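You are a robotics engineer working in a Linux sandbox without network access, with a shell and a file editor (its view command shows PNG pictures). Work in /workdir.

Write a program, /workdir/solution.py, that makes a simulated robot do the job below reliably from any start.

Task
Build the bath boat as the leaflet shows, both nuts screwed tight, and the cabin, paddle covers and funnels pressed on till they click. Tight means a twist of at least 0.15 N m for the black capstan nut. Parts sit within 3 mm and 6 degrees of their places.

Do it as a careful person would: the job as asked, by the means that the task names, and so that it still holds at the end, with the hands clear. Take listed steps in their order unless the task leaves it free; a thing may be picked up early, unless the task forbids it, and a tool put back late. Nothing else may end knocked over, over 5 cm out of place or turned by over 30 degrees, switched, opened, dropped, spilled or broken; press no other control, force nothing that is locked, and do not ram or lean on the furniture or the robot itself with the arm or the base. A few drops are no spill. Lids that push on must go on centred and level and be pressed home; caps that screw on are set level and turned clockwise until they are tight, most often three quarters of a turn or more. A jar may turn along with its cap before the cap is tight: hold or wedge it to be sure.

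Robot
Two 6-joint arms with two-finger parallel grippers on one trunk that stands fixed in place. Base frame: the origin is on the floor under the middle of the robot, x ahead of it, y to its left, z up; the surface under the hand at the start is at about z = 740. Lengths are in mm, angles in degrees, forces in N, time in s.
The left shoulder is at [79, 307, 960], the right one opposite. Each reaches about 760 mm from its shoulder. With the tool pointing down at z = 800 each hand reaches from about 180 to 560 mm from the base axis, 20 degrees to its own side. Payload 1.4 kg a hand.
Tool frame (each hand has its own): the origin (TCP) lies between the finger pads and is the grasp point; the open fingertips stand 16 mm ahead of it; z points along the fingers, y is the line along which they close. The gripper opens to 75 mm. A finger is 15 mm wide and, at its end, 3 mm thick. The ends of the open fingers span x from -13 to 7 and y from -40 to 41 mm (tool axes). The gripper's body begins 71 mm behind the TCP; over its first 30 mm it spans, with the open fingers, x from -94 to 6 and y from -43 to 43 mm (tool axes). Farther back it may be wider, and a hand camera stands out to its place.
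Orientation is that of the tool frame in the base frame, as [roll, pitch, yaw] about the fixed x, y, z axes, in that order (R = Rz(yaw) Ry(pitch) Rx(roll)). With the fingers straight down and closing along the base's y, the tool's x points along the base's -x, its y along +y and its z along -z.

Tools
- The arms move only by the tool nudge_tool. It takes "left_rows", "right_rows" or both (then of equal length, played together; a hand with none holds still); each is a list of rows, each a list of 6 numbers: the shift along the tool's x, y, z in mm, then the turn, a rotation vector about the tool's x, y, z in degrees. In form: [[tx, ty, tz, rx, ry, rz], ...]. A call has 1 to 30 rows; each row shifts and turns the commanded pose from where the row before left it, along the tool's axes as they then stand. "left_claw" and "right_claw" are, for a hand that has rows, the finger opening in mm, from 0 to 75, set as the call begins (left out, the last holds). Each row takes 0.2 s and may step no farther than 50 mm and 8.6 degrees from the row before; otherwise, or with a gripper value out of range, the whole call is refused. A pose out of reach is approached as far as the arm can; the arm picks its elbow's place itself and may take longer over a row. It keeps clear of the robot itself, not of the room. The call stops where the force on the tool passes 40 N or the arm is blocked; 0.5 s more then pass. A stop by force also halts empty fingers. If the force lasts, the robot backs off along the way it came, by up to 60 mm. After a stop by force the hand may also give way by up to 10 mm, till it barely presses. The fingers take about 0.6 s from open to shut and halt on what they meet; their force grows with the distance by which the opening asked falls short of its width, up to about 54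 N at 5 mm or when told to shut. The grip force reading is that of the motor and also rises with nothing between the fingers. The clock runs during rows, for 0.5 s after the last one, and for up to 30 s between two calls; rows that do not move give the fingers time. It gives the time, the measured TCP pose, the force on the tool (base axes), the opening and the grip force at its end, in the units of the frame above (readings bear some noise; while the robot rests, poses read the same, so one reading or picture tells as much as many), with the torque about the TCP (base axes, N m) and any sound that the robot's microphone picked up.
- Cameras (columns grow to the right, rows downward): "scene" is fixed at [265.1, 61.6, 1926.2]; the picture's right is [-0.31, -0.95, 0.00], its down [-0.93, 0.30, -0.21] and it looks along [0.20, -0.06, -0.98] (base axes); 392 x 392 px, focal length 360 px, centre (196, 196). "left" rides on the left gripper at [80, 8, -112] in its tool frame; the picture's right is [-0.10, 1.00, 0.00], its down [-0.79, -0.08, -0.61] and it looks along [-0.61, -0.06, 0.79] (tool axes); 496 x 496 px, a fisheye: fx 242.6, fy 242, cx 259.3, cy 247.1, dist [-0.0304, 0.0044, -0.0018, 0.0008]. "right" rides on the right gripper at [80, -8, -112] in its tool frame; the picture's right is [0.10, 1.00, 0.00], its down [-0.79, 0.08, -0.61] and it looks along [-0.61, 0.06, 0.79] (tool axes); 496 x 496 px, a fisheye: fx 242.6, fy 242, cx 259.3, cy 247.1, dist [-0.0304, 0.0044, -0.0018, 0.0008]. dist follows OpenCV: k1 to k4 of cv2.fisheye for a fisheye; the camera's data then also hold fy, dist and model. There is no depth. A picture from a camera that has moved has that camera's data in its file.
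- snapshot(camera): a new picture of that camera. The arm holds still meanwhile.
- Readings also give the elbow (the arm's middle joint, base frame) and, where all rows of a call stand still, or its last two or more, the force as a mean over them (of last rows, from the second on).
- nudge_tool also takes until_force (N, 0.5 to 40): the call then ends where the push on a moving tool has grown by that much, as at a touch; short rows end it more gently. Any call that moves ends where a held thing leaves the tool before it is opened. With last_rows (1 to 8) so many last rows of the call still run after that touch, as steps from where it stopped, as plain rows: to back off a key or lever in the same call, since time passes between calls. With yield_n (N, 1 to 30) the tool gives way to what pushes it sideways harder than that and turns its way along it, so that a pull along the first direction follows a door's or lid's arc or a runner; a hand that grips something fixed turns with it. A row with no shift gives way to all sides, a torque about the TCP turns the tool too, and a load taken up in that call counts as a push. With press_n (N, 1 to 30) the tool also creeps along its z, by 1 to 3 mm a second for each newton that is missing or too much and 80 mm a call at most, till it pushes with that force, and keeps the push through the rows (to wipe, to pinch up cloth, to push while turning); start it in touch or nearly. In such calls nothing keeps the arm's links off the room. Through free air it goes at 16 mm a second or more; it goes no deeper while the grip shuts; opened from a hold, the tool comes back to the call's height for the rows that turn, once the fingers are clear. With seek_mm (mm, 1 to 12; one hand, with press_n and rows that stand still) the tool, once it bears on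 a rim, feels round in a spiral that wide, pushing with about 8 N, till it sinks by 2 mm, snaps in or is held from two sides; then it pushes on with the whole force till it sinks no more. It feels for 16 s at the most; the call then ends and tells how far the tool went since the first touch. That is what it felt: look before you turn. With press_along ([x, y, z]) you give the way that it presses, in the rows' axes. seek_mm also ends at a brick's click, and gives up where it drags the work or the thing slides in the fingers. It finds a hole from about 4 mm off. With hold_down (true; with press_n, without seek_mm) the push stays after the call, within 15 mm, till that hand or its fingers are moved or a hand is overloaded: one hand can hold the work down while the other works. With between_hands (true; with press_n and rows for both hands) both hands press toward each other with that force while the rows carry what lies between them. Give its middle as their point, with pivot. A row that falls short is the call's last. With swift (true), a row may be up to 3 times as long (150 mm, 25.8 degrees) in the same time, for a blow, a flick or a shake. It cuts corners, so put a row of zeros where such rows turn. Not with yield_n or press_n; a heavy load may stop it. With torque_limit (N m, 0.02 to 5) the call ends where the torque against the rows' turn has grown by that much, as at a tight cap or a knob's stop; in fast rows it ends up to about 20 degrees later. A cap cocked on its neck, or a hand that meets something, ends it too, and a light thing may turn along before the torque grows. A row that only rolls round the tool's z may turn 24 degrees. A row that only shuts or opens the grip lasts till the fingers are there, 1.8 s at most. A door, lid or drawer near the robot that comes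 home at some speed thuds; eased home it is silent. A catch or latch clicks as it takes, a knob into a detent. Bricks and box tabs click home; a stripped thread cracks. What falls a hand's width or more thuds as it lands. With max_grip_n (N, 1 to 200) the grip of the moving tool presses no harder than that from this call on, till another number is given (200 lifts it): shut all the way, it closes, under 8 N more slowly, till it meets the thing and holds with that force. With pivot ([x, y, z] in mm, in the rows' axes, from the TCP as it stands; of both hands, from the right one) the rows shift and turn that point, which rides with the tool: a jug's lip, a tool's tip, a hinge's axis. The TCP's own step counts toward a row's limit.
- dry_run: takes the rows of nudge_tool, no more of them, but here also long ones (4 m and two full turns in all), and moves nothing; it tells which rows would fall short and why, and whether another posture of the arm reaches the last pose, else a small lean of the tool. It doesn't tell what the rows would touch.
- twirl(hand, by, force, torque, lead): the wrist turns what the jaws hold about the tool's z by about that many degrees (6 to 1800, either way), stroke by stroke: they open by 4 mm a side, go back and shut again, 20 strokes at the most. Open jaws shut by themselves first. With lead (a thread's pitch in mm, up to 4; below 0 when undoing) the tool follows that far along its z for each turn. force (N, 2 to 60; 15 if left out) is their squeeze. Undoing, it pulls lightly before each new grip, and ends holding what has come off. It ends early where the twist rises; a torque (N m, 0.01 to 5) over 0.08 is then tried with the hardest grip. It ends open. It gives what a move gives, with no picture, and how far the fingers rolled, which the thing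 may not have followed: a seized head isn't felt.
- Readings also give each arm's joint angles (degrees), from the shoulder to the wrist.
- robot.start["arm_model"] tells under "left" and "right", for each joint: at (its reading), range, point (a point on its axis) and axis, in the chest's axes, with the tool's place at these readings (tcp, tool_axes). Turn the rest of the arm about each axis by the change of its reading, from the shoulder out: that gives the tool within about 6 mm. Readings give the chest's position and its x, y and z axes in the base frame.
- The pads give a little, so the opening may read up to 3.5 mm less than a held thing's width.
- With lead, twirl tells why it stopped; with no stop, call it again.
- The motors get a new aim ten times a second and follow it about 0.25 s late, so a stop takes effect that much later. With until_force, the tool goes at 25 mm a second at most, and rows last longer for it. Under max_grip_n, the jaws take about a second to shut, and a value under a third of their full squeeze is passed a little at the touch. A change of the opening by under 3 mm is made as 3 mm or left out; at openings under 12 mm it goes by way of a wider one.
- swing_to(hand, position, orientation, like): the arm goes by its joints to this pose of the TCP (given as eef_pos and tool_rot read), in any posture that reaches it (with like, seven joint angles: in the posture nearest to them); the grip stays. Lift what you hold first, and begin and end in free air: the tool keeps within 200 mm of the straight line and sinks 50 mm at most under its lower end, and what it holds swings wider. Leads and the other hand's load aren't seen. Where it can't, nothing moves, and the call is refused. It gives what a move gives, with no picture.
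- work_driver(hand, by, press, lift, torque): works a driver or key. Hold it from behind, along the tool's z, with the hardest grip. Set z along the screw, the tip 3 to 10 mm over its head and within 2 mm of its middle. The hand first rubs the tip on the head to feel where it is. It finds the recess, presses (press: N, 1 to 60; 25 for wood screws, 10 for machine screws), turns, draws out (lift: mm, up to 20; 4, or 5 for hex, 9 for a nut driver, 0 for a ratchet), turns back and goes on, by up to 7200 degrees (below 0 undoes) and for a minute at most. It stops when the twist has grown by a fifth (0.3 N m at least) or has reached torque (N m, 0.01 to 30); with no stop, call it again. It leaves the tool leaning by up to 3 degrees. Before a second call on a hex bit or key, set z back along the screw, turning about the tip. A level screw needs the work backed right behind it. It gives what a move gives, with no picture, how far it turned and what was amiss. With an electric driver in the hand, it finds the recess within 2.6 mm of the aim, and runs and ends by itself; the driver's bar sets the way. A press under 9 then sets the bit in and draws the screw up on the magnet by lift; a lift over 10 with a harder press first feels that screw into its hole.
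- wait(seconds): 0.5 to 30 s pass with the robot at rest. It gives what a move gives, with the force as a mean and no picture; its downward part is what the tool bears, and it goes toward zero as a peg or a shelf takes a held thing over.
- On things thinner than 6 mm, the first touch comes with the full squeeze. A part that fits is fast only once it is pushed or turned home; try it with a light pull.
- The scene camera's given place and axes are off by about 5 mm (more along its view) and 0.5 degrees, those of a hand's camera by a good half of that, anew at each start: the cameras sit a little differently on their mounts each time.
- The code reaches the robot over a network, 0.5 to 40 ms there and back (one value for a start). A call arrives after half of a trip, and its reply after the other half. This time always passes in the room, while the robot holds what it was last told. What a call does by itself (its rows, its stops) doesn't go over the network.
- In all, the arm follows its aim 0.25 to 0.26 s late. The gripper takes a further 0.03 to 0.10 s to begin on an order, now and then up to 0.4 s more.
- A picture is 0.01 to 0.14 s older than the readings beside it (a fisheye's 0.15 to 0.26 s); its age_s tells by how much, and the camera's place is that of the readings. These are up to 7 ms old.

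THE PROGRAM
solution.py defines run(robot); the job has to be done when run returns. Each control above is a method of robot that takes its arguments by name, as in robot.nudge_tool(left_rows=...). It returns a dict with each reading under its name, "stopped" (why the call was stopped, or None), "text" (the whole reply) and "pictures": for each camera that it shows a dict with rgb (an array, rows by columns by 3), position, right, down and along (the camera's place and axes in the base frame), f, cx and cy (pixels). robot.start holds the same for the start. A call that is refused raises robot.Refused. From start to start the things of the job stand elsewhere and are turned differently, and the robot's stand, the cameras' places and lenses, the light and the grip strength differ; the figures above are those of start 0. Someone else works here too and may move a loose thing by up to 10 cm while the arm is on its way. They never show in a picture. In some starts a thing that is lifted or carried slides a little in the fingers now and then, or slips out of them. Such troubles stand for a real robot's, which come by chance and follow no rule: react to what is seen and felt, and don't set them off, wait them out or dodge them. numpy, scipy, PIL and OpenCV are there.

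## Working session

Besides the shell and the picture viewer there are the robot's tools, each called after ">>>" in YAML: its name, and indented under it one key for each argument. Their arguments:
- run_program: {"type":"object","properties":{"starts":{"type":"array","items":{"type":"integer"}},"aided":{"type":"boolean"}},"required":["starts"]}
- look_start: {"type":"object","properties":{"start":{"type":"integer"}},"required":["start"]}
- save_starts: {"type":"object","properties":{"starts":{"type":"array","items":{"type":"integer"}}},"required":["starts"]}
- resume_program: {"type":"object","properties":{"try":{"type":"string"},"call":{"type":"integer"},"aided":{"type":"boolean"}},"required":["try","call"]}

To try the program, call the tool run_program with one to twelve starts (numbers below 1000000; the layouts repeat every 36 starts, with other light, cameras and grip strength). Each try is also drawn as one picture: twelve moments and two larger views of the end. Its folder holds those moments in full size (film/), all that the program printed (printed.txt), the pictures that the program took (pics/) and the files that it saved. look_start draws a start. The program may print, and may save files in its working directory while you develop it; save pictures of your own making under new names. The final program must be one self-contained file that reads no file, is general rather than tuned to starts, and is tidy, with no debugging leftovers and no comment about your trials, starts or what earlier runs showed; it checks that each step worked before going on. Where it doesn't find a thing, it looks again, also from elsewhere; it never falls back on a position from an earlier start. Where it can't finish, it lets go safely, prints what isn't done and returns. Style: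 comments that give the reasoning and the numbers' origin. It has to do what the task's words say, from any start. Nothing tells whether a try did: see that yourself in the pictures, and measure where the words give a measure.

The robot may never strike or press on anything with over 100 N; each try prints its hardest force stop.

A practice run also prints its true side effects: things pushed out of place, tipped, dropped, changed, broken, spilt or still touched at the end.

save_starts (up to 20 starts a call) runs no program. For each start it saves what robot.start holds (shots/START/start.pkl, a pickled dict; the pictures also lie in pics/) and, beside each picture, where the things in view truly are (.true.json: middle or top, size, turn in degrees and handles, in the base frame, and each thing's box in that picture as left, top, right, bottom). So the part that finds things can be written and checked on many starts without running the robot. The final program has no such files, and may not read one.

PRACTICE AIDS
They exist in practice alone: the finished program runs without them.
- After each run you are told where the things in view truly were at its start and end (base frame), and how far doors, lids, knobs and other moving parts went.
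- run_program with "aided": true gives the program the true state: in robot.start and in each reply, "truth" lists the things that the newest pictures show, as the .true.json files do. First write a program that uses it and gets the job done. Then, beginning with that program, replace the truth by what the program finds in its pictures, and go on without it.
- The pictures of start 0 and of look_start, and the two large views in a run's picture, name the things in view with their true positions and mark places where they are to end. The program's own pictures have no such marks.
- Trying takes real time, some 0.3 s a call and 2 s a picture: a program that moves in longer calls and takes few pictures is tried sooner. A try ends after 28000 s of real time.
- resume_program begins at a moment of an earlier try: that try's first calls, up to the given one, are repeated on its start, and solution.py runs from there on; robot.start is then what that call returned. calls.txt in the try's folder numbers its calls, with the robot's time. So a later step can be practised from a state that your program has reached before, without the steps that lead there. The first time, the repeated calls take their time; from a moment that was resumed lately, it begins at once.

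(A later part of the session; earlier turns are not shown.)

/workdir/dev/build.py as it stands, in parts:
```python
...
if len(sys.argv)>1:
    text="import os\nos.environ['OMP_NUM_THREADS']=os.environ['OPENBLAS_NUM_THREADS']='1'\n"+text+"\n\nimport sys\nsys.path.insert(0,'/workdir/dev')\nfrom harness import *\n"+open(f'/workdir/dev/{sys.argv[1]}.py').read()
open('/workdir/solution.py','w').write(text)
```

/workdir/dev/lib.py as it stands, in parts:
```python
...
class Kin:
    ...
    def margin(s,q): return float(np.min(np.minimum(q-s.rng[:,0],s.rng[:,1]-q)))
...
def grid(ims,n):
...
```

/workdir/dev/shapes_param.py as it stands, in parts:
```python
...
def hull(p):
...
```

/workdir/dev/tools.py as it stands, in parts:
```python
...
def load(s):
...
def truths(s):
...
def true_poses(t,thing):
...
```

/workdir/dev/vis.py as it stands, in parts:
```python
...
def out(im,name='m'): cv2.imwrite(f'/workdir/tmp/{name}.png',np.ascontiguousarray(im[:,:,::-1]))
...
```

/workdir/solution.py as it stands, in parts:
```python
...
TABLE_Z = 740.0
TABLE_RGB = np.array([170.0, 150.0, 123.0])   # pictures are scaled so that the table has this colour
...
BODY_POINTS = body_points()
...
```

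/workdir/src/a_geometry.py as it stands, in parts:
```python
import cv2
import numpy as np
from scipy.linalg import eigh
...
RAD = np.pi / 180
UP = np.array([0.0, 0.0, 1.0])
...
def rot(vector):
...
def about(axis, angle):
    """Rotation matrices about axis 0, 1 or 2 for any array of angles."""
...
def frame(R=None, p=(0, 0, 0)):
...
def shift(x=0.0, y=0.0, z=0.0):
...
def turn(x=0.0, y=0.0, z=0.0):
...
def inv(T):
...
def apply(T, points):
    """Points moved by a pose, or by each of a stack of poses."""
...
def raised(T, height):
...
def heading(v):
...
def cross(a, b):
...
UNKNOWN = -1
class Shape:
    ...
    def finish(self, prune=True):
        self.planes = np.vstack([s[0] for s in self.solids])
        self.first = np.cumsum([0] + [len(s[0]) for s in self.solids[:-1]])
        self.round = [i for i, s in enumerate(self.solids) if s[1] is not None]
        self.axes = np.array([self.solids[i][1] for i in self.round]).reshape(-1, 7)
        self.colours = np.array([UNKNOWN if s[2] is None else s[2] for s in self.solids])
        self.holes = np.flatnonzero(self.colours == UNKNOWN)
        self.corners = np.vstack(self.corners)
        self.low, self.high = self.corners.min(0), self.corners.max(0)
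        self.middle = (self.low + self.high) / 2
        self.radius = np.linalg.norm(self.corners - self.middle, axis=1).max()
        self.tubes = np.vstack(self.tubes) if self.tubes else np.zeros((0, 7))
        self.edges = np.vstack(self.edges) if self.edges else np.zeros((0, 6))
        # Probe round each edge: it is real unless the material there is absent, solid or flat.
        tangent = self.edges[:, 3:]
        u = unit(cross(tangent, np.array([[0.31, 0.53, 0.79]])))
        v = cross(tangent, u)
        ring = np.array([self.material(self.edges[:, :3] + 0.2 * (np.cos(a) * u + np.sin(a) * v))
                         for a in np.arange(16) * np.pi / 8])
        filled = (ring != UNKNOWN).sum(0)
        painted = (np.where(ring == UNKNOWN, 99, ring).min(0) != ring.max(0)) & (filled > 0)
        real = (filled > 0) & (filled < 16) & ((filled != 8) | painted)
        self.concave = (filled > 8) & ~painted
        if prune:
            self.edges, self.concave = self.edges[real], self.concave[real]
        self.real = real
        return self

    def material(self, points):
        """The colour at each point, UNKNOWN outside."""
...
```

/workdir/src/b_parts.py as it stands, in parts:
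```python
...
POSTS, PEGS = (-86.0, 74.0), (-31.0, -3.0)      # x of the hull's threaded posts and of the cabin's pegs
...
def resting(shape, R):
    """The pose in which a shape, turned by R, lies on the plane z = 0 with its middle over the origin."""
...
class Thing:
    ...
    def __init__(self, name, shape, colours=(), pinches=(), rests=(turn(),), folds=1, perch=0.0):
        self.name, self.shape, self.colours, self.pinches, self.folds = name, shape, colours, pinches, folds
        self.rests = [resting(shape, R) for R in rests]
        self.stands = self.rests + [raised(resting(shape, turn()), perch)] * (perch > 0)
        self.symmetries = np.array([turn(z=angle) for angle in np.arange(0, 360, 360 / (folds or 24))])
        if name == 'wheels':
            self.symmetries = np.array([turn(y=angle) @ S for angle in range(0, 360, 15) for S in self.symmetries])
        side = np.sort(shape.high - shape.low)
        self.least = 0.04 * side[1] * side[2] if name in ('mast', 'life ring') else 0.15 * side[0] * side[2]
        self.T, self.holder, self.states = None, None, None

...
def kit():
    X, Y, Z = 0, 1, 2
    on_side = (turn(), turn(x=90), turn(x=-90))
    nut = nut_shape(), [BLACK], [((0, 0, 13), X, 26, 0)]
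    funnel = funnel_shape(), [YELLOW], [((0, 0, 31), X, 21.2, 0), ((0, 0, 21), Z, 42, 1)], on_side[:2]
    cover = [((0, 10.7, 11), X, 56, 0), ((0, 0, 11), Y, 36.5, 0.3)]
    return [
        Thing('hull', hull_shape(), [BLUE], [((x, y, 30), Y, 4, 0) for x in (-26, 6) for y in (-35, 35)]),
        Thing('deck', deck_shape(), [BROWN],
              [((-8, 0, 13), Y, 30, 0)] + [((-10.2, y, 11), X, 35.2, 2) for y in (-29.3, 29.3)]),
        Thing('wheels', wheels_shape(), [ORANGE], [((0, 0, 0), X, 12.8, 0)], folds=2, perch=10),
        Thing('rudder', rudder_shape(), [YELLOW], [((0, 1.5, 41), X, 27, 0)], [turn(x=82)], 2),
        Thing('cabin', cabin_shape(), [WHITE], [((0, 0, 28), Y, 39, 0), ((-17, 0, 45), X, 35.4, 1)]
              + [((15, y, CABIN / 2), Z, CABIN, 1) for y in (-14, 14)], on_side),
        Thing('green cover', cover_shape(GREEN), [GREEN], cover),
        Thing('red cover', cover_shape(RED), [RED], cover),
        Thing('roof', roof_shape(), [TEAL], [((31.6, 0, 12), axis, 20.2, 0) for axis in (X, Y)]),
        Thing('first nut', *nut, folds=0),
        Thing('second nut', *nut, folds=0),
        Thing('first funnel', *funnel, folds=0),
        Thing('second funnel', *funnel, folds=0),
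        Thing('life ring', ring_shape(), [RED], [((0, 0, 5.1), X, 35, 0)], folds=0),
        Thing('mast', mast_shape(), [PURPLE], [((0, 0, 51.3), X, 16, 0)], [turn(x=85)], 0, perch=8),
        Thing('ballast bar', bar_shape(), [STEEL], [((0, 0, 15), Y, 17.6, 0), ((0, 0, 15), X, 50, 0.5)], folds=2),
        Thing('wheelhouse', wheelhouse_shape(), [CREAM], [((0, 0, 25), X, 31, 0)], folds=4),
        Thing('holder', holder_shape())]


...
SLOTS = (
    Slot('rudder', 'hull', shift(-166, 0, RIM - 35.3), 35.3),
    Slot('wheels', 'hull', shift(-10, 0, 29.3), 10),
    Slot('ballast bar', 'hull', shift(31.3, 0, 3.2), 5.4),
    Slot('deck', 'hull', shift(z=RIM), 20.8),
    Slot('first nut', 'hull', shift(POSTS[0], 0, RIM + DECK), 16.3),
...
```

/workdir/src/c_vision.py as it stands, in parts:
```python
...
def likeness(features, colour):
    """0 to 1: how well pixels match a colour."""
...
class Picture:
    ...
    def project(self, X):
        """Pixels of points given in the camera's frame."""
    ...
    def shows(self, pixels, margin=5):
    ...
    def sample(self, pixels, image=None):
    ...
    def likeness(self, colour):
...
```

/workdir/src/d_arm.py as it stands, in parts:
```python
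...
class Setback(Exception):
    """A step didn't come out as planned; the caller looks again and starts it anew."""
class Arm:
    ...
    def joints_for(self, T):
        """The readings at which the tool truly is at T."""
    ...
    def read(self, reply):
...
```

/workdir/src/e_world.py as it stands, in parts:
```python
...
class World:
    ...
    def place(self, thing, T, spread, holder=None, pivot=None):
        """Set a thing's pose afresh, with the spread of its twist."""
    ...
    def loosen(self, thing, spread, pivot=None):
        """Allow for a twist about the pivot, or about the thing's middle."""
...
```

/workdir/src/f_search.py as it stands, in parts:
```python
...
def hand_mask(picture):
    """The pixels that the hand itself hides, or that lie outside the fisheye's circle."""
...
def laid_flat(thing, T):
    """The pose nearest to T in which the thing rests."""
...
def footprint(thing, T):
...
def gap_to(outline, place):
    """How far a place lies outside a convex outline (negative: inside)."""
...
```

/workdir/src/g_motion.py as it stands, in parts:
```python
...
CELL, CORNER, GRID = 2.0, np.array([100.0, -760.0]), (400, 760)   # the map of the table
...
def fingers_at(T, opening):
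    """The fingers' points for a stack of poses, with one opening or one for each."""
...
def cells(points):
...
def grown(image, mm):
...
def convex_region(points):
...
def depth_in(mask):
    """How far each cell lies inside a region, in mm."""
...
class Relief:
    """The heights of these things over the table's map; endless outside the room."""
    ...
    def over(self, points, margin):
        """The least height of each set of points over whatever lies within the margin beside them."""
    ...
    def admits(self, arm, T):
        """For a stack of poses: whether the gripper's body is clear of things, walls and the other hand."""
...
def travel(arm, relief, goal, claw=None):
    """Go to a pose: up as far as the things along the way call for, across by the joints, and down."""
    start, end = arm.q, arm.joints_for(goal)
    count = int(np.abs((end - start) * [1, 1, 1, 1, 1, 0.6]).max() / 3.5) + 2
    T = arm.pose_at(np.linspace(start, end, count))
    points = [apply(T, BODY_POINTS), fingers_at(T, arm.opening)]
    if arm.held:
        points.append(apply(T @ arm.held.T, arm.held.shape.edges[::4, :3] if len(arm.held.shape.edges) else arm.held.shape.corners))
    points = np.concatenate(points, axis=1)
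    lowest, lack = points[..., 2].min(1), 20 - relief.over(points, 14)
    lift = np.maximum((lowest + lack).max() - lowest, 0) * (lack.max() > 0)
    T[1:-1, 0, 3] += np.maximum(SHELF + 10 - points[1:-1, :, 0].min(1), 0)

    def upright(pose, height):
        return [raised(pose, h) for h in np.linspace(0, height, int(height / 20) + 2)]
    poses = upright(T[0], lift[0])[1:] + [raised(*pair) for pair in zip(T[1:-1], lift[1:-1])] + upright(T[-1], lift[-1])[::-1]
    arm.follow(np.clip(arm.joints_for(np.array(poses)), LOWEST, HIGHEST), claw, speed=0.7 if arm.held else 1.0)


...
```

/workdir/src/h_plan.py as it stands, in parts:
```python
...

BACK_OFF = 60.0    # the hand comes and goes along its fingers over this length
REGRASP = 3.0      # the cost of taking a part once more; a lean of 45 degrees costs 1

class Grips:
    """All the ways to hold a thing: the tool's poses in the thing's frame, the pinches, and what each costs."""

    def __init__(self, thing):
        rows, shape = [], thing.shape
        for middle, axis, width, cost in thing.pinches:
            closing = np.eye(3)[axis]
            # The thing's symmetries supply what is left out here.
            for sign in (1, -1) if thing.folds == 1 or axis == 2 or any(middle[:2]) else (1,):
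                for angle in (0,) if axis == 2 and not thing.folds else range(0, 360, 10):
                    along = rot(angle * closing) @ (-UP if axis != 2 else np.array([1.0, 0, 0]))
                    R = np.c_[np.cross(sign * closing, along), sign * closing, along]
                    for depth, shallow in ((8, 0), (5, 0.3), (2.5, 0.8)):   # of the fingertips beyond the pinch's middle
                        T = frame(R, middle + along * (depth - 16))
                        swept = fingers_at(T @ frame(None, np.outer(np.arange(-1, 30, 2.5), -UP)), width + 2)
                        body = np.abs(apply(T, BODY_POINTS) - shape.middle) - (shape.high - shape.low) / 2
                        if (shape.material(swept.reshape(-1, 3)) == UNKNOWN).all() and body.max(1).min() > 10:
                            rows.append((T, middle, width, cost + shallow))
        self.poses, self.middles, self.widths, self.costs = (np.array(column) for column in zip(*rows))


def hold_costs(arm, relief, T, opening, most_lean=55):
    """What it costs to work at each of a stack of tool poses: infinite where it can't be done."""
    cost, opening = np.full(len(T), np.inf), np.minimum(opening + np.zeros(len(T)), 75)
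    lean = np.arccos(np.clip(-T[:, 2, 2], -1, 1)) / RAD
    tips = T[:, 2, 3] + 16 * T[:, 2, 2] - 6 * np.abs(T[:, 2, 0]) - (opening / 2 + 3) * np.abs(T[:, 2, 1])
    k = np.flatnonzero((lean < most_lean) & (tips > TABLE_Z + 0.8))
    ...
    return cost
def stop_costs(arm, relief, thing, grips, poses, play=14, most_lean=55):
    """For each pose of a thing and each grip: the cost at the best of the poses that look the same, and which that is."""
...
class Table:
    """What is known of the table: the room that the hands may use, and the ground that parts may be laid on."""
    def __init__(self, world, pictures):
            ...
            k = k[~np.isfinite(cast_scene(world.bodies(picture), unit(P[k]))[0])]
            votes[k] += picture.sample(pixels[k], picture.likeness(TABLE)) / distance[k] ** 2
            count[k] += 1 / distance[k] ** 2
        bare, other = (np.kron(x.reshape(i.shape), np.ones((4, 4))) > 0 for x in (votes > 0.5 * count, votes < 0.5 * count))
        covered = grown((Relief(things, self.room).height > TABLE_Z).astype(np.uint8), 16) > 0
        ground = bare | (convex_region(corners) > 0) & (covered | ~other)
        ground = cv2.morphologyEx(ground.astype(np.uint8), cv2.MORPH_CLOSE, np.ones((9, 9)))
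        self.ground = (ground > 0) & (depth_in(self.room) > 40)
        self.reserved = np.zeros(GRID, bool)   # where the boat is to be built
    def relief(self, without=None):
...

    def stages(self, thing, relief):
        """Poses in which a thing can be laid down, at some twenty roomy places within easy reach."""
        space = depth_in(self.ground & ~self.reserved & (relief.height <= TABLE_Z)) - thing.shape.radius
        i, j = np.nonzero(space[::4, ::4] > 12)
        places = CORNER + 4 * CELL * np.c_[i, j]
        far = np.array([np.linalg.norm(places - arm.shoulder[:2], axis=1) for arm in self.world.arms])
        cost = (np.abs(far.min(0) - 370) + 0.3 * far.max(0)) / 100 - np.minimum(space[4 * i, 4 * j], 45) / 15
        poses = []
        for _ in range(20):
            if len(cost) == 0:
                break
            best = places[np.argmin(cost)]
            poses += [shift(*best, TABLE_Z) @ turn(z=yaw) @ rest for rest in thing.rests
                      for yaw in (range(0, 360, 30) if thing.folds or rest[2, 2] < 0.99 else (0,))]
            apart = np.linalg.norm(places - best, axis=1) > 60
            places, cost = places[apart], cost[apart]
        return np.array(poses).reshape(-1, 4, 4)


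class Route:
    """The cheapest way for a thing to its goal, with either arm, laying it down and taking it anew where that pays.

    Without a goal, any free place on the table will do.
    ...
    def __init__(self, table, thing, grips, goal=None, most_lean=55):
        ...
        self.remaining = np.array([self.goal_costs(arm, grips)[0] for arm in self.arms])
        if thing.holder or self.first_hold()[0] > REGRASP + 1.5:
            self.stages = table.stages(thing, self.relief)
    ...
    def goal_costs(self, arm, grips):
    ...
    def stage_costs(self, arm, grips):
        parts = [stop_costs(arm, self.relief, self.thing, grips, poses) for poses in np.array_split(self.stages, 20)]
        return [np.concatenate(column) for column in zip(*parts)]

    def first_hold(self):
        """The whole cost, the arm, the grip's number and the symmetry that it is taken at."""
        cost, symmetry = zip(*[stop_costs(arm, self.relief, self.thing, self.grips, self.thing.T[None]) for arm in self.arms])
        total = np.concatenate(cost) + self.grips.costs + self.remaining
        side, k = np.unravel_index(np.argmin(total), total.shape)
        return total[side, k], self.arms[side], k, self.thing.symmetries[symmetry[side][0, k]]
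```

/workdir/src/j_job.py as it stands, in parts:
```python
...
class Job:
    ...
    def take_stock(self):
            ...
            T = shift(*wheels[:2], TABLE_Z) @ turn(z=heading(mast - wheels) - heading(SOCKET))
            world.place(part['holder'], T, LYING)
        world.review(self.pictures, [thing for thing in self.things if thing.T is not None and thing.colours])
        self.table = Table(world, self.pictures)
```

View /workdir/tmp/m.png

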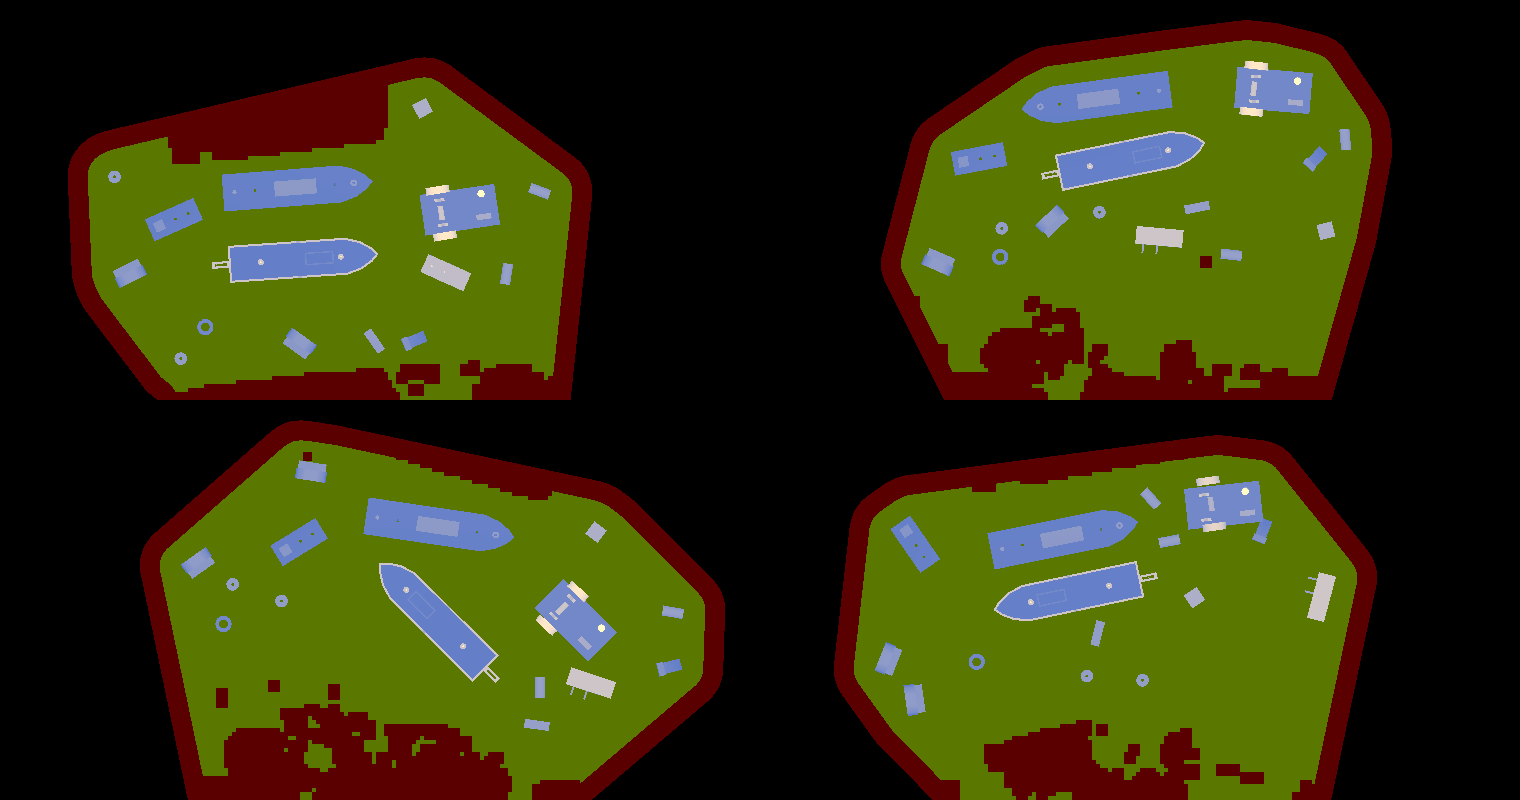

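```bash
cd /workdir/dev && export OMP_NUM_THREADS=1 OPENBLAS_NUM_THREADS=1; cat > t_p.py <<'E'
from tools import *
ims=[]
for s in (1,8,11,16):
    j=load(s)
    i,k=np.mgrid[0:400,0:760]
    pts=np.stack([CORNER[0]+2*i,CORNER[1]+2*k,0*i+740],-1).reshape(-1,3)
    acc=np.zeros((len(pts),3));cnt=np.zeros(len(pts))
    for p in j.pictures:
        P=apply(inv(p.T),pts);px=p.project(P);d=np.linalg.norm(P,axis=1)
        px2=px.reshape(400,760,2)
        w=(p.shows(px)&(d<600)&(p.sample(px2,hand_mask(p).astype(np.float32)).ravel()<.5))/d**4*1e9
        acc+=w[:,None]*p.sample(px2,(p.raw*(TABLE_RGB/p.table)).astype(np.float32)).reshape(-1,3);cnt+=w
    ims.append((acc/(cnt[:,None]+1e-9)).reshape(400,760,3).clip(0,255).astype(np.uint8)[::-1,::-1])
out(grid(ims,2))
print(truths(16)['rudder'])
E
python3 t_p.py
```

```text
{'name': 'yellow rudder', 'centre': [634.0, -250.0, 749.0], 'size': [28.0, 14.0, 47.0], 'yaw': -113.0, 'tilt': 95, 'foot_top_z': [740.0, 758.0]}
```

View /workdir/tmp/m.png

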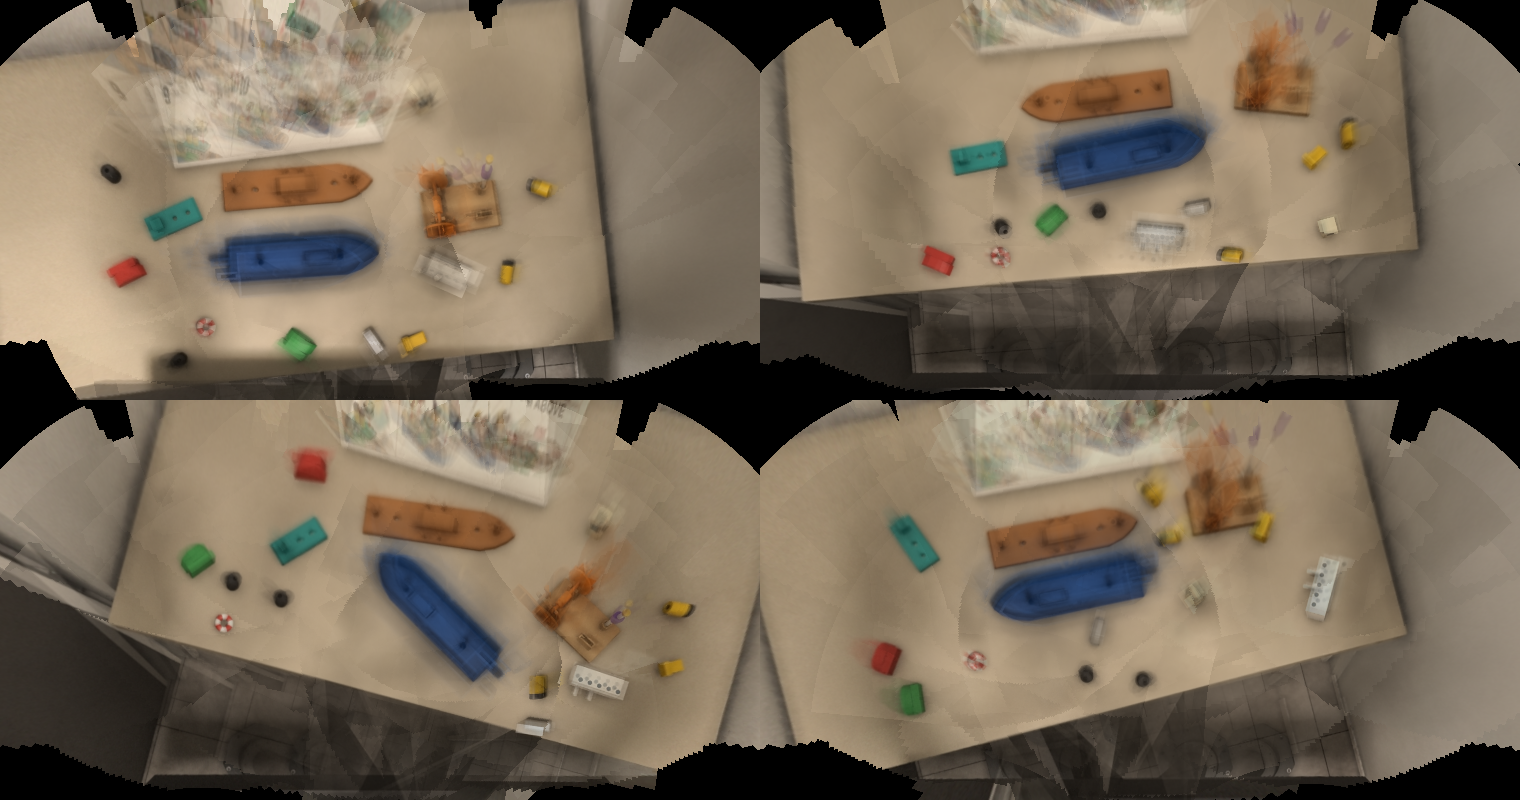

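```bash
cd /workdir && python3 - <<'E'
s=open('src/h_plan.py').read()
s=s.replace('''            votes[k] += picture.sample(pixels[k], picture.likeness(TABLE)) / distance[k] ** 2
''','''            lit = picture.sample(pixels[k], picture.raw).mean(-1) > 0.72 * picture.table.mean()   # the floor is darker
            votes[k] += lit * picture.sample(pixels[k], picture.likeness(TABLE)) / distance[k] ** 2
''')
s=s.replace('''        covered = grown((Relief(things, self.room).height > TABLE_Z).astype(np.uint8), 16) > 0
        ground = bare | (convex_region(corners) > 0) & (covered | ~other)
        ground = cv2.morphologyEx(ground.astype(np.uint8), cv2.MORPH_CLOSE, np.ones((9, 9)))
''','''        covered = grown((Relief(things, self.room).height > TABLE_Z).astype(np.uint8), 24) > 0
        ground = bare | (convex_region(corners) > 0) & (covered | ~other)
        ground = cv2.morphologyEx(ground.astype(np.uint8), cv2.MORPH_CLOSE, np.ones((13, 13)))
''')
s=s.replace('''

class Route:''','''
    def berth(self, hull, fixed):
        """Where to build the boat, and what lies in the way there.

        The nuts need an upright hand, which reaches about 460 mm from its shoulder; leaning, it reaches 600 with ease.
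        """
        others = [thing for thing in self.world.things if thing is not hull and thing.T is not None]
        distances = [depth_in(Relief([thing], self.room).height <= TABLE_Z) for thing in others]
        support = depth_in(self.ground)
        x, y = np.mgrid[-184:151:8, -32:33:8].reshape(2, -1)
        body = np.c_[x, y, 0 * x][(np.abs(y) < np.interp(x, [-151, -150, 85, 150], [9, 37, 37, 2]))]
        envelope = np.vstack([body] + [(x, y, 0) for x in (-40, -25, -10, 5, 20) for y in (-56, -44, 44, 56)])
        x, y, yaw = np.mgrid[300:501:12, -108:109:12, -30:31:10].reshape(3, -1)
        T = frame(about(2, yaw + 90 * np.sign(hull.T[1, 0])), np.c_[x, y, 0 * x + TABLE_Z])
        T = np.concatenate([hull.T[None], T])
        moved = np.arange(len(T)) > 0
        points = apply(T, [(x, 0, 0) for x in (*POSTS, -10, -166, 112)])[..., :2]
        left, right = (np.linalg.norm(points - arm.shoulder[:2], axis=2) for arm in self.world.arms)

        def excess(value, limit, scale):
            return (np.maximum(value - limit, 0) / scale) ** 2
        cost = (excess(np.minimum(left, right)[:, :2], 405, 22).sum(1) + excess(np.maximum(left, right)[:, 2], 440, 70)
                + excess(right[:, 3:], 560, 50).sum(1) + excess(-points[..., 0].min(1), -320, 25) + 2.0 * moved
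                + excess(-support[cells(apply(T, body))].min(1), -22, 6) * moved)
        gaps = np.array([distance[cells(apply(T, envelope))].min(1) for distance in distances])
        blocking = gaps < np.where(moved, 20, 10)
        cost += np.array([50 if thing in fixed else 1.5 for thing in others]) @ blocking
        best = np.argmin(cost)
        self.reserved = grown(convex_region(apply(T[best], envelope)), 24) > 0
        return T[best] if best else None, [thing for thing, blocks in zip(others, blocking[:, best]) if blocks and thing not in fixed]


class Route:''')
s+='''
    def next_stop(self):
        """For the thing as it is held now: the pose to bring it to, and the symmetry if that is its goal."""
        thing, arm = self.thing, self.thing.holder
        held = SimpleNamespace(poses=inv(thing.T)[None], widths=np.array([arm.opening + 2]), costs=np.zeros(1))
        cost, symmetry = self.goal_costs(arm, held)
        if len(self.stages):
            costs, symmetries = self.stage_costs(arm, held)
            k = np.argmin(costs[:, 0] + self.onward)
            if costs[k, 0] + self.onward[k] < cost[0]:
                return self.stages[k] @ thing.symmetries[symmetries[k, 0]], None
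        if not np.isfinite(cost[0]):
            raise Setback(f'no way to put down the {thing.name}')
        return self.goal @ thing.symmetries[symmetry[0]], thing.symmetries[symmetry[0]]
'''
open('src/h_plan.py','w').write(s)
s=open('src/a_geometry.py').read()
s=s.replace("import cv2\n","from types import SimpleNamespace\n\nimport cv2\n",1)
open('src/a_geometry.py','w').write(s)
s=open('src/b_parts.py').read()
s=s.replace("self.stands = self.rests + [raised(resting(shape, turn()), perch)] * (perch > 0)","self.stands = [raised(resting(shape, turn()), perch)] if perch else self.rests   # how it may be found")
open('src/b_parts.py','w').write(s)
s=open('src/j_job.py').read()
s=s.replace('''            world.place(part['holder'], T, LYING)
''','''            world.place(part['holder'], T, LYING)
            plate = footprint(part['holder'], T)
            for thing in self.things:   # what overlaps the holder's plate may lean on it
                if thing.T is not None and thing.stands is thing.rests and thing.pinches:
                    if min(gap_to(plate, corner) for corner in apply(thing.T, thing.shape.corners)) < 2:
                        world.loosen(thing, [0, 0, 4, 8, 8, 0])
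''')
open('src/j_job.py','w').write(s)
E
cat > dev/t_q.py <<'E'
# offline feasibility of the whole plan on the saved starts (true poses)
from tools import *
GR={}
def fake(s):
    st=pickle.load(open(f'/workdir/shots/{s}/start.pkl','rb'))
    j=Job(SimpleNamespace(start=st));TR=truths(s);rng=np.random.default_rng(s)
    for th in j.things:
        if th.name in TR:
            t=TR[th.name];P=true_poses(t,th)
            if 'funnel' in th.name: P=[frame(turn(z=t['yaw'])@turn(x=t['tilt']),t['centre'])@shift(*-th.shape.middle)]
            if th.name=='wheels': P=[frame(turn(z=t['yaw']),t['centre'])]
            th.T=laid_flat(th,P[0] if 'cover' not in th.name else P[s%2])
    if 'wheels' in TR and 'mast' in TR: j.part['holder'].T=shift(*TR['wheels']['centre'][:2],740)@turn(z=TR['mast']['yaw'])
    j.table=Table(j.world,[]);j.table.ground=(grown(j.table.ground.astype(np.uint8),16)>0)&(depth_in(j.table.room)>40)
    return j
def play(j,th,goal,lean=55):
    if th.T is None: return '-'
    if th.shape not in GR: GR[th.shape]=Grips(th)
    g=GR[th.shape];o=''
    for _ in range(4):
        r=Route(j.table,th,g,goal,lean);c,arm,k,S=r.first_hold()
        if not np.isfinite(c):
            if goal is not None: th.T=goal
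            return o+'XXX'
        T=th.T@S@g.poses[k];ln=lambda T:int(round(np.degrees(np.arccos(-T[2,2].clip(-1,1)))))
        th.T=inv(T)@th.T;th.holder=arm;arm.opening=g.widths[k]-2;arm.held=th
        P,sym=r.next_stop();o+=f'{arm.side[0].upper()}{ln(T)}>{ln(P@inv(th.T))}'+(f'w{g.widths[k]:.0f}' if len(th.pinches)>1 else '')+' '
        th.T=P;th.holder=arm.held=None
        if sym is not None or goal is None: return o
    return o+'LOOP'
if __name__=='__main__':
  for s in map(int,sys.argv[1:]):
    j=fake(s);hull=j.part['hull'];t0=time.time();GR={t.shape:GR[t.name] for t in j.things if t.name in GR}
    B,block=j.table.berth(hull,[j.part['holder'],j.part['deck']])
    o=[f'{s}: ({hull.T[0,3]:.0f},{hull.T[1,3]:.0f},{heading(hull.T[:,0]):.0f})'+('' if B is None else f'->({B[0,3]:.0f},{B[1,3]:.0f},{heading(B[:,0]):.0f})')]
    for th in block: o.append('clr '+th.name.split()[-1][:4]+' '+play(j,th,None))
    if B is not None: o.append('hull '+play(j,hull,B))
    for sl in SLOTS:
        th=j.part[sl.part]
        if j.part[sl.base].T is None: continue
        goal=j.part[sl.base].T@sl.T
        o.append(sl.part.split()[-1][:4]+' '+play(j,th,goal,3 if 'nut' in sl.part else 55));th.T=goal
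    GR={t.name:GR[t.shape] for t in j.things if t.shape in GR}
    print('|'.join(o),f'{time.time()-t0:.0f}s',flush=True)
E
cd dev; export OMP_NUM_THREADS=1 OPENBLAS_NUM_THREADS=1; python3 t_q.py 0 1 8 & python3 t_q.py 11 16 2; wait
```

```text
0: (457,-67,124)->(408,12,80)|clr nut L0>0 |hull R0>0w4 |rudd XXX|whee R10>10 |bar R10>10w18 |deck XXX|nut L0>0 |nut L0>0 |cabi R0>0w35 R40>50w35 |cove XXX|cove L40>40w56 |roof L40>40w20 |funn R0>0w21 R40>50w21 |funn XXX|whee R20>20 |ring XXX|mast R30>30  26s
11: (464,-104,45)->(384,12,80)|hull R0>0w4 |rudd XXX|whee R15>0 |bar R10>10w50 R0>0w18 |deck XXX|nut L0>0 |nut L0>0 |cabi R10>10w35 R40>50w35 |cove L10>10w56 L0>0w56 |cove XXX|roof L20>20w20 |funn R10>10w21 R40>50w21 |funn R10>10w21 L40>50w21 |whee R30>30 |ring L10>10 |mast R20>20  29s
1: (386,147,-86)->(324,48,-90)|hull L0>0w4 |rudd XXX|whee R15>0 |bar L20>20w18 |deck L0>0w30 |nut L30>30 L0>0 |nut L20>20 R0>0 |cabi R10>10w39 |cove XXX|cove L0>0w56 L0>0w56 |roof L0>0w20 |funn R0>0w21 L40>50w21 |funn R10>10w21 R40>50w21 |whee XXX|ring L10>10 |mast R0>0  20s
16: (511,143,101)->(384,-12,110)|clr nut R0>0 |clr nut L0>0 |hull L0>0w4 |rudd XXX|whee R40>40 |bar L0>0w18 |deck XXX|nut R0>0 |nut L0>0 |cabi R30>30w35 L40>50w35 L10>10w39 |cove L0>0w56 |cove L10>10w56 L0>0w56 |roof L30>30w20 L10>10w20 |funn R30>30w21 R40>50w21 |funn XXX|whee R10>10 |ring XXX|mast R50>50  23s
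8: (579,13,-78)->(396,-12,-90)|clr cabi R0>0w35 |clr cove L0>0w56 |hull L20>20w4 |rudd XXX|whee R48>40 |bar R0>0w18 |deck XXX|nut L0>0 |nut L0>0 |cabi R0>0w35 R40>50w35 R10>10w39 |cove L40>40w56 |cove L20>20w36 R40>40w56 R0>0w56 |roof L10>10w20 |funn R0>0w42 R40>50w21 |funn R40>50w21 |whee R10>10 |ring L0>0 |mast R50>50  21s
2: (300,49,83)->(324,-24,90)|hull R0>0w4 |rudd XXX|whee R0>0 |bar R0>0w18 |deck L10>10w30 |nut L20>20 R0>0 |nut L0>0 |cabi R10>10w35 R40>50w35 R10>10w39 |cove L0>0w56 |cove XXX|roof L10>10w20 L0>0w20 |funn R10>10w21 L40>50w21 |funn R10>10w21 L40>50w21 |whee R30>30 |ring L10>10 R10>10 |mast R10>10  20s
```

```bash
cd /workdir/dev && export OMP_NUM_THREADS=1 OPENBLAS_NUM_THREADS=1; cat > t_r.py <<'E'
from t_q import *
import t_q
def why(j,th,P,play):
    g=t_q.GR[th.shape];rel=j.table.relief(th);o=[]
    for arm in j.world.arms:
        T=((P@th.symmetries)[:,None]@g.poses).reshape(-1,4,4);op=np.minimum(np.tile(g.widths+play,len(th.symmetries)),75)
        lean=np.arccos(np.clip(-T[:,2,2],-1,1))/RAD
        tips=T[:,2,3]+16*T[:,2,2]-6*np.abs(T[:,2,0])-(op/2+3)*np.abs(T[:,2,1])
        back=T@shift(z=-60);M=arm.margin(arm.joints_for(np.stack([T,back,raised(T,45)])))
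        pts=np.concatenate([fingers_at(p,op) for p in(T,(T+back)/2,back)],1)
        B=apply(T,BODY_POINTS)
        F=[lean<55,tips>740.8,M[0]>3,M.min(0)>3,rel.room[cells(B)].all(1),rel.admits(arm,T),rel.admits(arm,back),rel.over(pts,2)>.8]
        ok=np.cumprod(F,0)>0;o.append(str(ok.sum(1))+str(sorted(set(lean[ok[-1]].round().astype(int)))[::2]).replace('np.int64',''))
    return ' '.join(o)
op=t_q.play
def spy(j,th,goal,lean=55):
    T=th.T;r=op(j,th,goal,lean)
    if 'XXX' in r:
        print(' ',th.name,T[:2,3].round(),'pick',why(j,th,T,14),'goal',why(j,th,goal,8))
    return r
for s in map(int,sys.argv[1:]):
    j=fake(s);hull=j.part['hull'];print(s)
    B,block=j.table.berth(hull,[j.part['holder'],j.part['deck']])
    for th in block: spy(j,th,None)
    if B is not None: spy(j,hull,B)
    for sl in SLOTS:
        th=j.part[sl.part];goal=j.part[sl.base].T@sl.T;spy(j,th,goal,3 if 'nut' in sl.part else 55);th.T=goal
E
python3 t_r.py 0 1 > /tmp/a & python3 t_r.py 16 2; wait; cat /tmp/a
```

```text
16
  rudder [ 655. -259.] pick [132  54   0   0   0   0   0   0][] [132  54   9   9   9   5   5   5][(22)] goal [132 132   0   0   0   0   0   0][] [132 132  42  30  30  30  30   6][(0), (20)]
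  deck [627. 147.] pick [60 60  5  2  2  2  2  2][(20)] [60 60  0  0  0  0  0  0][] goal [60 60 29 27 27 26 25 25][(0), (20), (40)] [60 60 36 31 31 31 31 31][(0), (20), (40)]
  second funnel [685. -12.] pick [432 112   0   0   0   0   0   0][] [432 112   0   0   0   0   0   0][] goal [792 792 337 250 250 250 241 102][(0), (20), (40)] [792 792 354 290 290 290 284 135][(0), (20), (40)]
  life ring [377. 324.] pick [792  72  47  47  47  47  47  47][(0)] [792  72   0   0   0   0   0   0][] goal [792 792 114  93  93  32  30   0][] [792 792 399 349 349 258 258  25][(0)]
2
  rudder [ 488. -177.] pick [132  54   4   4   4   0   0   0][] [132  54  21  18  18  12  12  12][(2), (12)] goal [132 132  48  47  47  29   5   1][(10)] [132 132  36  30  30  30  30  10][(0), (20)]
  red cover [509. 277.] pick [128 128  60  54  43  43  36  36][(0), (20), (40)] [128 128   0   0   0   0   0   0][] goal [128 128  50  47  47  31  28   0][] [128 128  54  48  48  36  33   0][]
0
  rudder [ 647. -435.] pick [132  54   0   0   0   0   0   0][] [132  54   9   9   9   7   7   6][(22), (42)] goal [132 132  24  18  18  18  18   0][] [132 132  42  37  37  37  37   8][(0), (20)]
  deck [ 650. -187.] pick [60 60  0  0  0  0  0  0][] [60 60  1  1  1  1  1  1][(30)] goal [60 60 26 21 21 21 21 21][(0), (20), (40)] [60 60 21 18 18 18 17 17][(0), (20), (40)]
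  green cover [637. 266.] pick [128 128  15  15   9   6   6   6][(30)] [128 128   0   0   0   0   0   0][] goal [128 128  51  45  45  38  38   0][] [128 128  36  30  30  28  28   0][]
  second funnel [ 657. -599.] pick [432 112   0   0   0   0   0   0][] [432 112   0   0   0   0   0   0][] goal [792 792 334 246 246 246 243 104][(0), (20), (40)] [792 792 325 234 234 234 231  54][(10), (30), (50)]
  life ring [434. 200.] pick [792  72  48  47  47  47  47  40][(0)] [792  72   0   0   0   0   0   0][] goal [792 792 231 163 163  89  83   0][] [792 792 418 370 370 310 304  20][(0)]
1
  rudder [230. -96.] pick [132  54  19  14  14   6   6   6][(2)] [132  54  29  26  26  10  10  10][(18), (38)] goal [132 132  36  30  30  30  30  10][(0), (20)] [132 132  33  24  24   0   0   0][]
  green cover [216. 157.] pick [128 128  47  38  38   2   2   2][(20)] [128 128  65  59  59   0   0   0][] goal [128 128  50  44  44  35  32   0][] [128 128  53  47  47  28  25   0][]
  wheelhouse [687. -92.] pick [132 132   0   0   0   0   0   0][] [132 132   3   3   3   3   0   0][] goal [132 132  44  36  36  36  27  18][(0), (20), (40)] [132 132  42  36  36  36  27  18][(0), (20), (40)]
```

```bash
cd /workdir && python3 - <<'E'
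s=open('src/b_parts.py').read()
s=s.replace("((0, 1.5, 41), X, 27, 0)","((0, 1.7, 42.7), X, 27, 0)").replace("((0, 10.7, 11), X, 56, 0)","((0, 8, 12), X, 56, 0)")
open('src/b_parts.py','w').write(s)
s=open('src/h_plan.py').read()
a=s.index("class Grips:");b=s.index("def hold_costs")
s=s[:a]+'''class Grips:
    """All the ways to hold a thing: the tool's poses in the thing's frame, the pinches, and what each costs."""

    def __init__(self, thing):
        rows, shape = [], thing.shape
        # Where the pinch lies on the pads: how far behind their tips, how far aside, and the cost of that.
        seats = [(8, 0, 0), (5, 0, 0.3), (2.5, 0, 0.8)]
        if (shape.high - shape.low).min() < 12:   # on a flat thing, leaning fingers only get a corner down to it
            seats += [(2.5, 3.5, 1.2), (2.5, -3.5, 1.2)]
        approach = frame(None, np.outer(np.arange(-1, 30, 2.5), -UP))
        for middle, axis, width, cost in thing.pinches:
            closing, first = np.eye(3)[axis], -np.eye(3)[0 if axis == 2 else 2]
            signs = (1, -1) if thing.folds == 1 or axis == 2 or any(middle[:2]) else (1,)   # symmetry gives the rest
            angles = (0,) if axis == 2 and not thing.folds else range(0, 360, 10)
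            for sign, angle, (depth, aside, extra) in product(signs, angles, seats):
                along = rot(angle * closing) @ first
                T = frame(np.c_[np.cross(sign * closing, along), sign * closing, along], middle) @ shift(aside, 0, depth - 16)
                body = np.abs(apply(T, BODY_POINTS) - shape.middle) - (shape.high - shape.low) / 2
                if body.max(1).min() > 10 and (shape.material(fingers_at(T @ approach, width + 2).reshape(-1, 3)) == UNKNOWN).all():
                    rows.append((T, middle, width, cost + extra))
        self.poses, self.middles, self.widths, self.costs = (np.array(column) for column in zip(*rows))


'''+s[b:]
a=s.index("    def stages(");b=s.index("    def berth(")
s=s[:a]+'''    def stages(self, thing, relief):
        """Poses in which a thing can be laid down, at some twenty roomy places within easy reach."""
        space = depth_in(self.ground & ~self.reserved & (relief.height <= TABLE_Z))
        turned = np.array([turn(z=yaw) @ rest for rest in thing.rests for yaw in
                           np.arange(0, 360 if thing.folds or rest[2, 2] < 0.99 else 1, 15 if thing.shape.radius > 100 else 30)])
        outlines = apply(turned, thing.shape.skeleton)[..., :2]
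        i, j = np.nonzero(space[::6, ::6] > 20)
        places = CORNER + 6 * CELL * np.c_[i, j]
        gaps = np.array([space[cells(place + outlines)].min(1) for place in places]).reshape(len(places), len(turned))
        far = np.array([np.linalg.norm(places - arm.shoulder[:2], axis=1) for arm in self.world.arms])
        cost = (np.abs(far.min(0) - 370) + 0.3 * far.max(0)) / 100 - np.minimum(gaps, 45).mean(1) / 15
        chosen, poses = [], []
        for k in np.argsort(cost):
            if gaps[k].max() > 12 and len(chosen) < 22 and (np.linalg.norm(places[chosen] - places[k], axis=1) > 55).all():
                chosen.append(k)
                poses += list(shift(*places[k], TABLE_Z) @ turned[gaps[k] > 12])
        return np.array(poses).reshape(-1, 4, 4)

'''+s[b:]
a=s.index("    def first_hold(");b=s.index("    def next_stop(")
s=s[:a]+'''    def first_hold(self):
        """The cheapest way to take the thing where it lies.

        At the edge of the reach the hand can't choose its heading, so a small thing may be taken askew.
        """
        thing, best = self.thing, SimpleNamespace(cost=np.inf)
        for skew in (0, 12, -12, 24, -24) if thing.shape.radius < 60 else (0,):
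            T = shift(*thing.middle()) @ turn(z=skew) @ shift(*-thing.middle()) @ thing.T
            for arm, remaining in zip(self.arms, self.remaining):
                cost, symmetry = stop_costs(arm, self.relief, thing, self.grips, T[None], 14 + abs(skew) / 3)
                total = cost[0] + self.grips.costs + remaining + (3 + abs(skew) / 8 if skew else 0)
                k = np.argmin(total)
                if total[k] < best.cost:
                    S = thing.symmetries[symmetry[0, k]]
                    best = SimpleNamespace(cost=total[k], arm=arm, pose=S @ self.grips.poses[k], skew=skew,
                                           middle=apply(S, self.grips.middles[k]), width=self.grips.widths[k])
        return best

'''+s[b:]
s=s.replace("self.first_hold()[0] >","self.first_hold().cost >").replace("BACK_OFF = 60.0 ","BACK_OFF = 50.0 ")
s=s.replace("for poses in np.array_split(self.stages, 20)]","for poses in np.array_split(self.stages, 40)]")
open('src/h_plan.py','w').write(s)
s=open('src/a_geometry.py').read()
s=s.replace("from types import","from itertools import product\nfrom types import")
s=s.replace('''        self.real = real
''','''        self.real = real
        points = np.vstack([self.corners, self.edges[:, :3], self.tubes[:, :3]])
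        self.skeleton = points[np.unique(np.rint(points / 12), axis=0, return_index=True)[1]]   # a point in each 12 mm cube
''')
open('src/a_geometry.py','w').write(s)
s=open('src/g_motion.py').read()
s=s.replace("arm.held.shape.edges[::4, :3] if len(arm.held.shape.edges) else arm.held.shape.corners","np.vstack([arm.held.shape.skeleton, arm.held.shape.corners])")
open('src/g_motion.py','w').write(s)
s=open('dev/t_q.py').read()
s=s.replace("c,arm,k,S=r.first_hold()","h=r.first_hold();c=h.cost").replace("T=th.T@S@g.poses[k];","arm=h.arm;th.T=shift(*th.middle())@turn(z=h.skew)@shift(*-th.middle())@th.T;o+='~'*(h.skew!=0);T=th.T@h.pose;").replace("g.widths[k]","h.width")
s=s.replace("print('|'.join(o),","print('|'.join(o if os.environ.get('ALL') else o[:1]+[x for x in o[1:] if 'XXX' in x or '~' in x or 'LOOP' in x or x.count('>')>2 or x[:4]=='deck']),").replace("GR={}\n","import os\nGR={}\n",1)
open('dev/t_q.py','w').write(s)
E
cd dev; export OMP_NUM_THREADS=1 OPENBLAS_NUM_THREADS=1; python3 t_q.py 0 1 2 3 4 5 6 7 8 9 > /tmp/a & python3 t_q.py 10 11 12 13 14 15 16 17 18 19 > /tmp/b; wait; cat /tmp/a /tmp/b
```

```text
0: (457,-67,124)->(408,12,80)|deck R30>30w35 R10>10w30 |cove L30>30w36 L20>20w56 R30>30w36 R0>0w56 |funn XXX 34s
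1: (386,147,-86)->(324,48,-90)|rudd XXX|deck L0>0w30 |cove XXX|whee ~R50>50  21s
2: (300,49,83)->(324,-24,90)|rudd XXX|deck L10>10w30 |cabi R0>0w35 L40>50w35 L0>0w39 |cove XXX 31s
3: (360,124,70)->(348,60,100)|rudd ~L32>50 |deck L20>20w30 |cabi L10>10w35 L40>50w35 L0>0w39 |cove XXX 23s
4: (469,135,97)->(384,24,90)|deck L20>20w35 L0>0w30 |cabi R20>20w35 L40>50w35 L0>0w39  18s
5: (434,64,-100)->(360,-12,-110)|rudd R2>2 L22>22 L42>40 |deck L20>20w30  23s
6: (486,32,-93)->(372,12,-80)|rudd XXX|deck L20>20w35 |cabi R0>0w35 L40>50w35 L0>0w39  20s
7: (477,57,-94)->(396,-36,-80)|deck R30>30w35 L10>10w30 L10>10w30 |cabi R20>20w35 L40>50w35 L10>10w39 |cove L20>20w36 R30>30w56 R0>0w56 |whee ~R50>50  27s
8: (579,13,-78)->(396,-12,-90)|deck XXX|cabi R0>0w35 R40>50w35 R10>10w39  23s
9: (423,-23,-95)->(396,0,-100)|deck L30>30w30 |cabi R30>30w35 R40>50w35 R10>10w39  31s
10: (359,-82,-88)|rudd XXX|deck R10>10w30 |cabi R0>0w35 R40>50w35 R10>10w39 |cove XXX 31s
11: (464,-104,45)->(384,12,80)|deck R30>30w35 R0>0w30 |cabi R0>0w35 R40>50w35 R10>10w39 |cove XXX 24s
12: (409,128,-88)->(408,-12,-80)|deck L10>10w30 |cabi R0>0w35 L40>50w35 L10>10w39  26s
13: (410,91,-92)->(372,0,-80)|rudd XXX|deck L30>30w30 L0>0w30 |cabi R0>0w35 L50>40w35 L0>0w39 |funn XXX 24s
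14: (386,-79,-94)->(384,-24,-100)|deck R10>10w30 |cabi R10>10w35 R40>50w35 R0>0w39 |cove L30>30w56 R20>20w36 R0>0w56  32s
15: (499,37,-98)->(408,-108,-60)|rudd ~R28>28 L52>30 |deck R40>40w30  30s
16: (511,143,101)->(384,-12,110)|deck L20>20w35 L10>10w30 |funn ~R40>50w21 |funn XXX 22s
17: (550,-98,-93)->(408,0,-100)|deck XXX|cabi R0>0w35 R50>40w35 R10>10w39 |cove XXX 20s
18: (394,-130,-97)->(396,-60,-70)|rudd XXX|deck R10>10w30 |cove L0>0w36 R0>0w56 R0>0w56  23s
19: (551,-82,-98)->(420,0,-90)|rudd XXX|deck XXX|cabi R0>0w35 R40>50w35 R10>10w39  21s
```

```bash
cd /workdir/dev; export OMP_NUM_THREADS=1 OPENBLAS_NUM_THREADS=1; python3 t_r.py 1 6 8 13 > /tmp/a & python3 t_r.py 10 17 19 16; wait; cat /tmp/a
```

```text
10
  rudder [ 162. -306.] pick [132  56   0   0   0   0   0   0][] [132  56  12  12  12   5   5   0][] goal [132 132  48  42  42  42  34  17][(0), (20), (40)] [132 132  36  31  31  31  23   9][(10), (30)]
  green cover [417. 295.] pick [127 127  80  68  50  47  41  41][(0), (20), (40)] [127 127   0   0   0   0   0   0][] goal [127 127  45  42  42  33  24   0][] [127 127  59  52  52  45  36   0][]
17
  deck [655. -83.] pick [60 60  0  0  0  0  0  0][] [60 60  0  0  0  0  0  0][] goal [60 60 28 23 23 23 23 23][(0), (20), (40)] [60 60 21 18 18 18 17 17][(0), (20), (40)]
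  red cover [591. 189.] pick [127 127  12  12  12  12  12  12][(20), (40)] [127 127   0   0   0   0   0   0][] goal [127 127  50  45  45  37  37   0][] [127 127  32  30  30  29  29   0][]
19
  rudder [ 757. -319.] pick [132  56   0   0   0   0   0   0][] [132  56   0   0   0   0   0   0][] goal [132 132  46  36  36  36  36  18][(0), (20), (40)] [132 132  12  12  12  12  12   4][(40)]
  deck [ 686. -103.] pick [60 60  0  0  0  0  0  0][] [60 60  0  0  0  0  0  0][] goal [60 60 22 17 17 17 17 17][(0), (20), (40)] [60 60 18 17 17 17 17 17][(0), (20), (40)]
16
  second funnel [685. -12.] pick [432 112   0   0   0   0   0   0][] [432 112   0   0   0   0   0   0][] goal [792 792 337 250 250 250 241 102][(0), (20), (40)] [792 792 354 290 290 290 284 135][(0), (20), (40)]
1
  rudder [230. -96.] pick [132  56  20  15  15   7   3   3][(8)] [132  56  29  26  26  10  10  10][(18), (38)] goal [132 132  36  30  30  30  30  16][(0), (20)] [132 132  33  24  24   0   0   0][]
  green cover [216. 157.] pick [127 127  48  38  38   2   2   2][(20)] [127 127  63  58  58   0   0   0][] goal [127 127  50  44  44  33  32   0][] [127 127  53  47  47  26  25   0][]
6
  rudder [636. -97.] pick [132  56   0   0   0   0   0   0][] [132  56   4   2   2   2   2   2][(48)] goal [132 132  42  36  36  36  36  18][(0), (20)] [132 132  24  18  18  18   6   2][(30)]
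8
  deck [695.  87.] pick [60 60  0  0  0  0  0  0][] [60 60  0  0  0  0  0  0][] goal [60 60 22 17 17 17 17 17][(0), (20), (40)] [60 60 22 19 19 19 19 19][(0), (20), (40)]
13
  rudder [317. 296.] pick [132  56  18  16  16  16  16  16][(2), (12), (22)] [132  56   0   0   0   0   0   0][] goal [132 132  42  36  36  36  36  18][(0), (20)] [132 132  24  24  24  24  12   4][(20)]
  second funnel [ 731. -225.] pick [432 112   0   0   0   0   0   0][] [432 112   5   5   5   0   0   0][] goal [792 792 352 292 292 290 284  70][(0), (20), (40)] [792 792 353 281 281 278 269 127][(0), (20), (40)]
```

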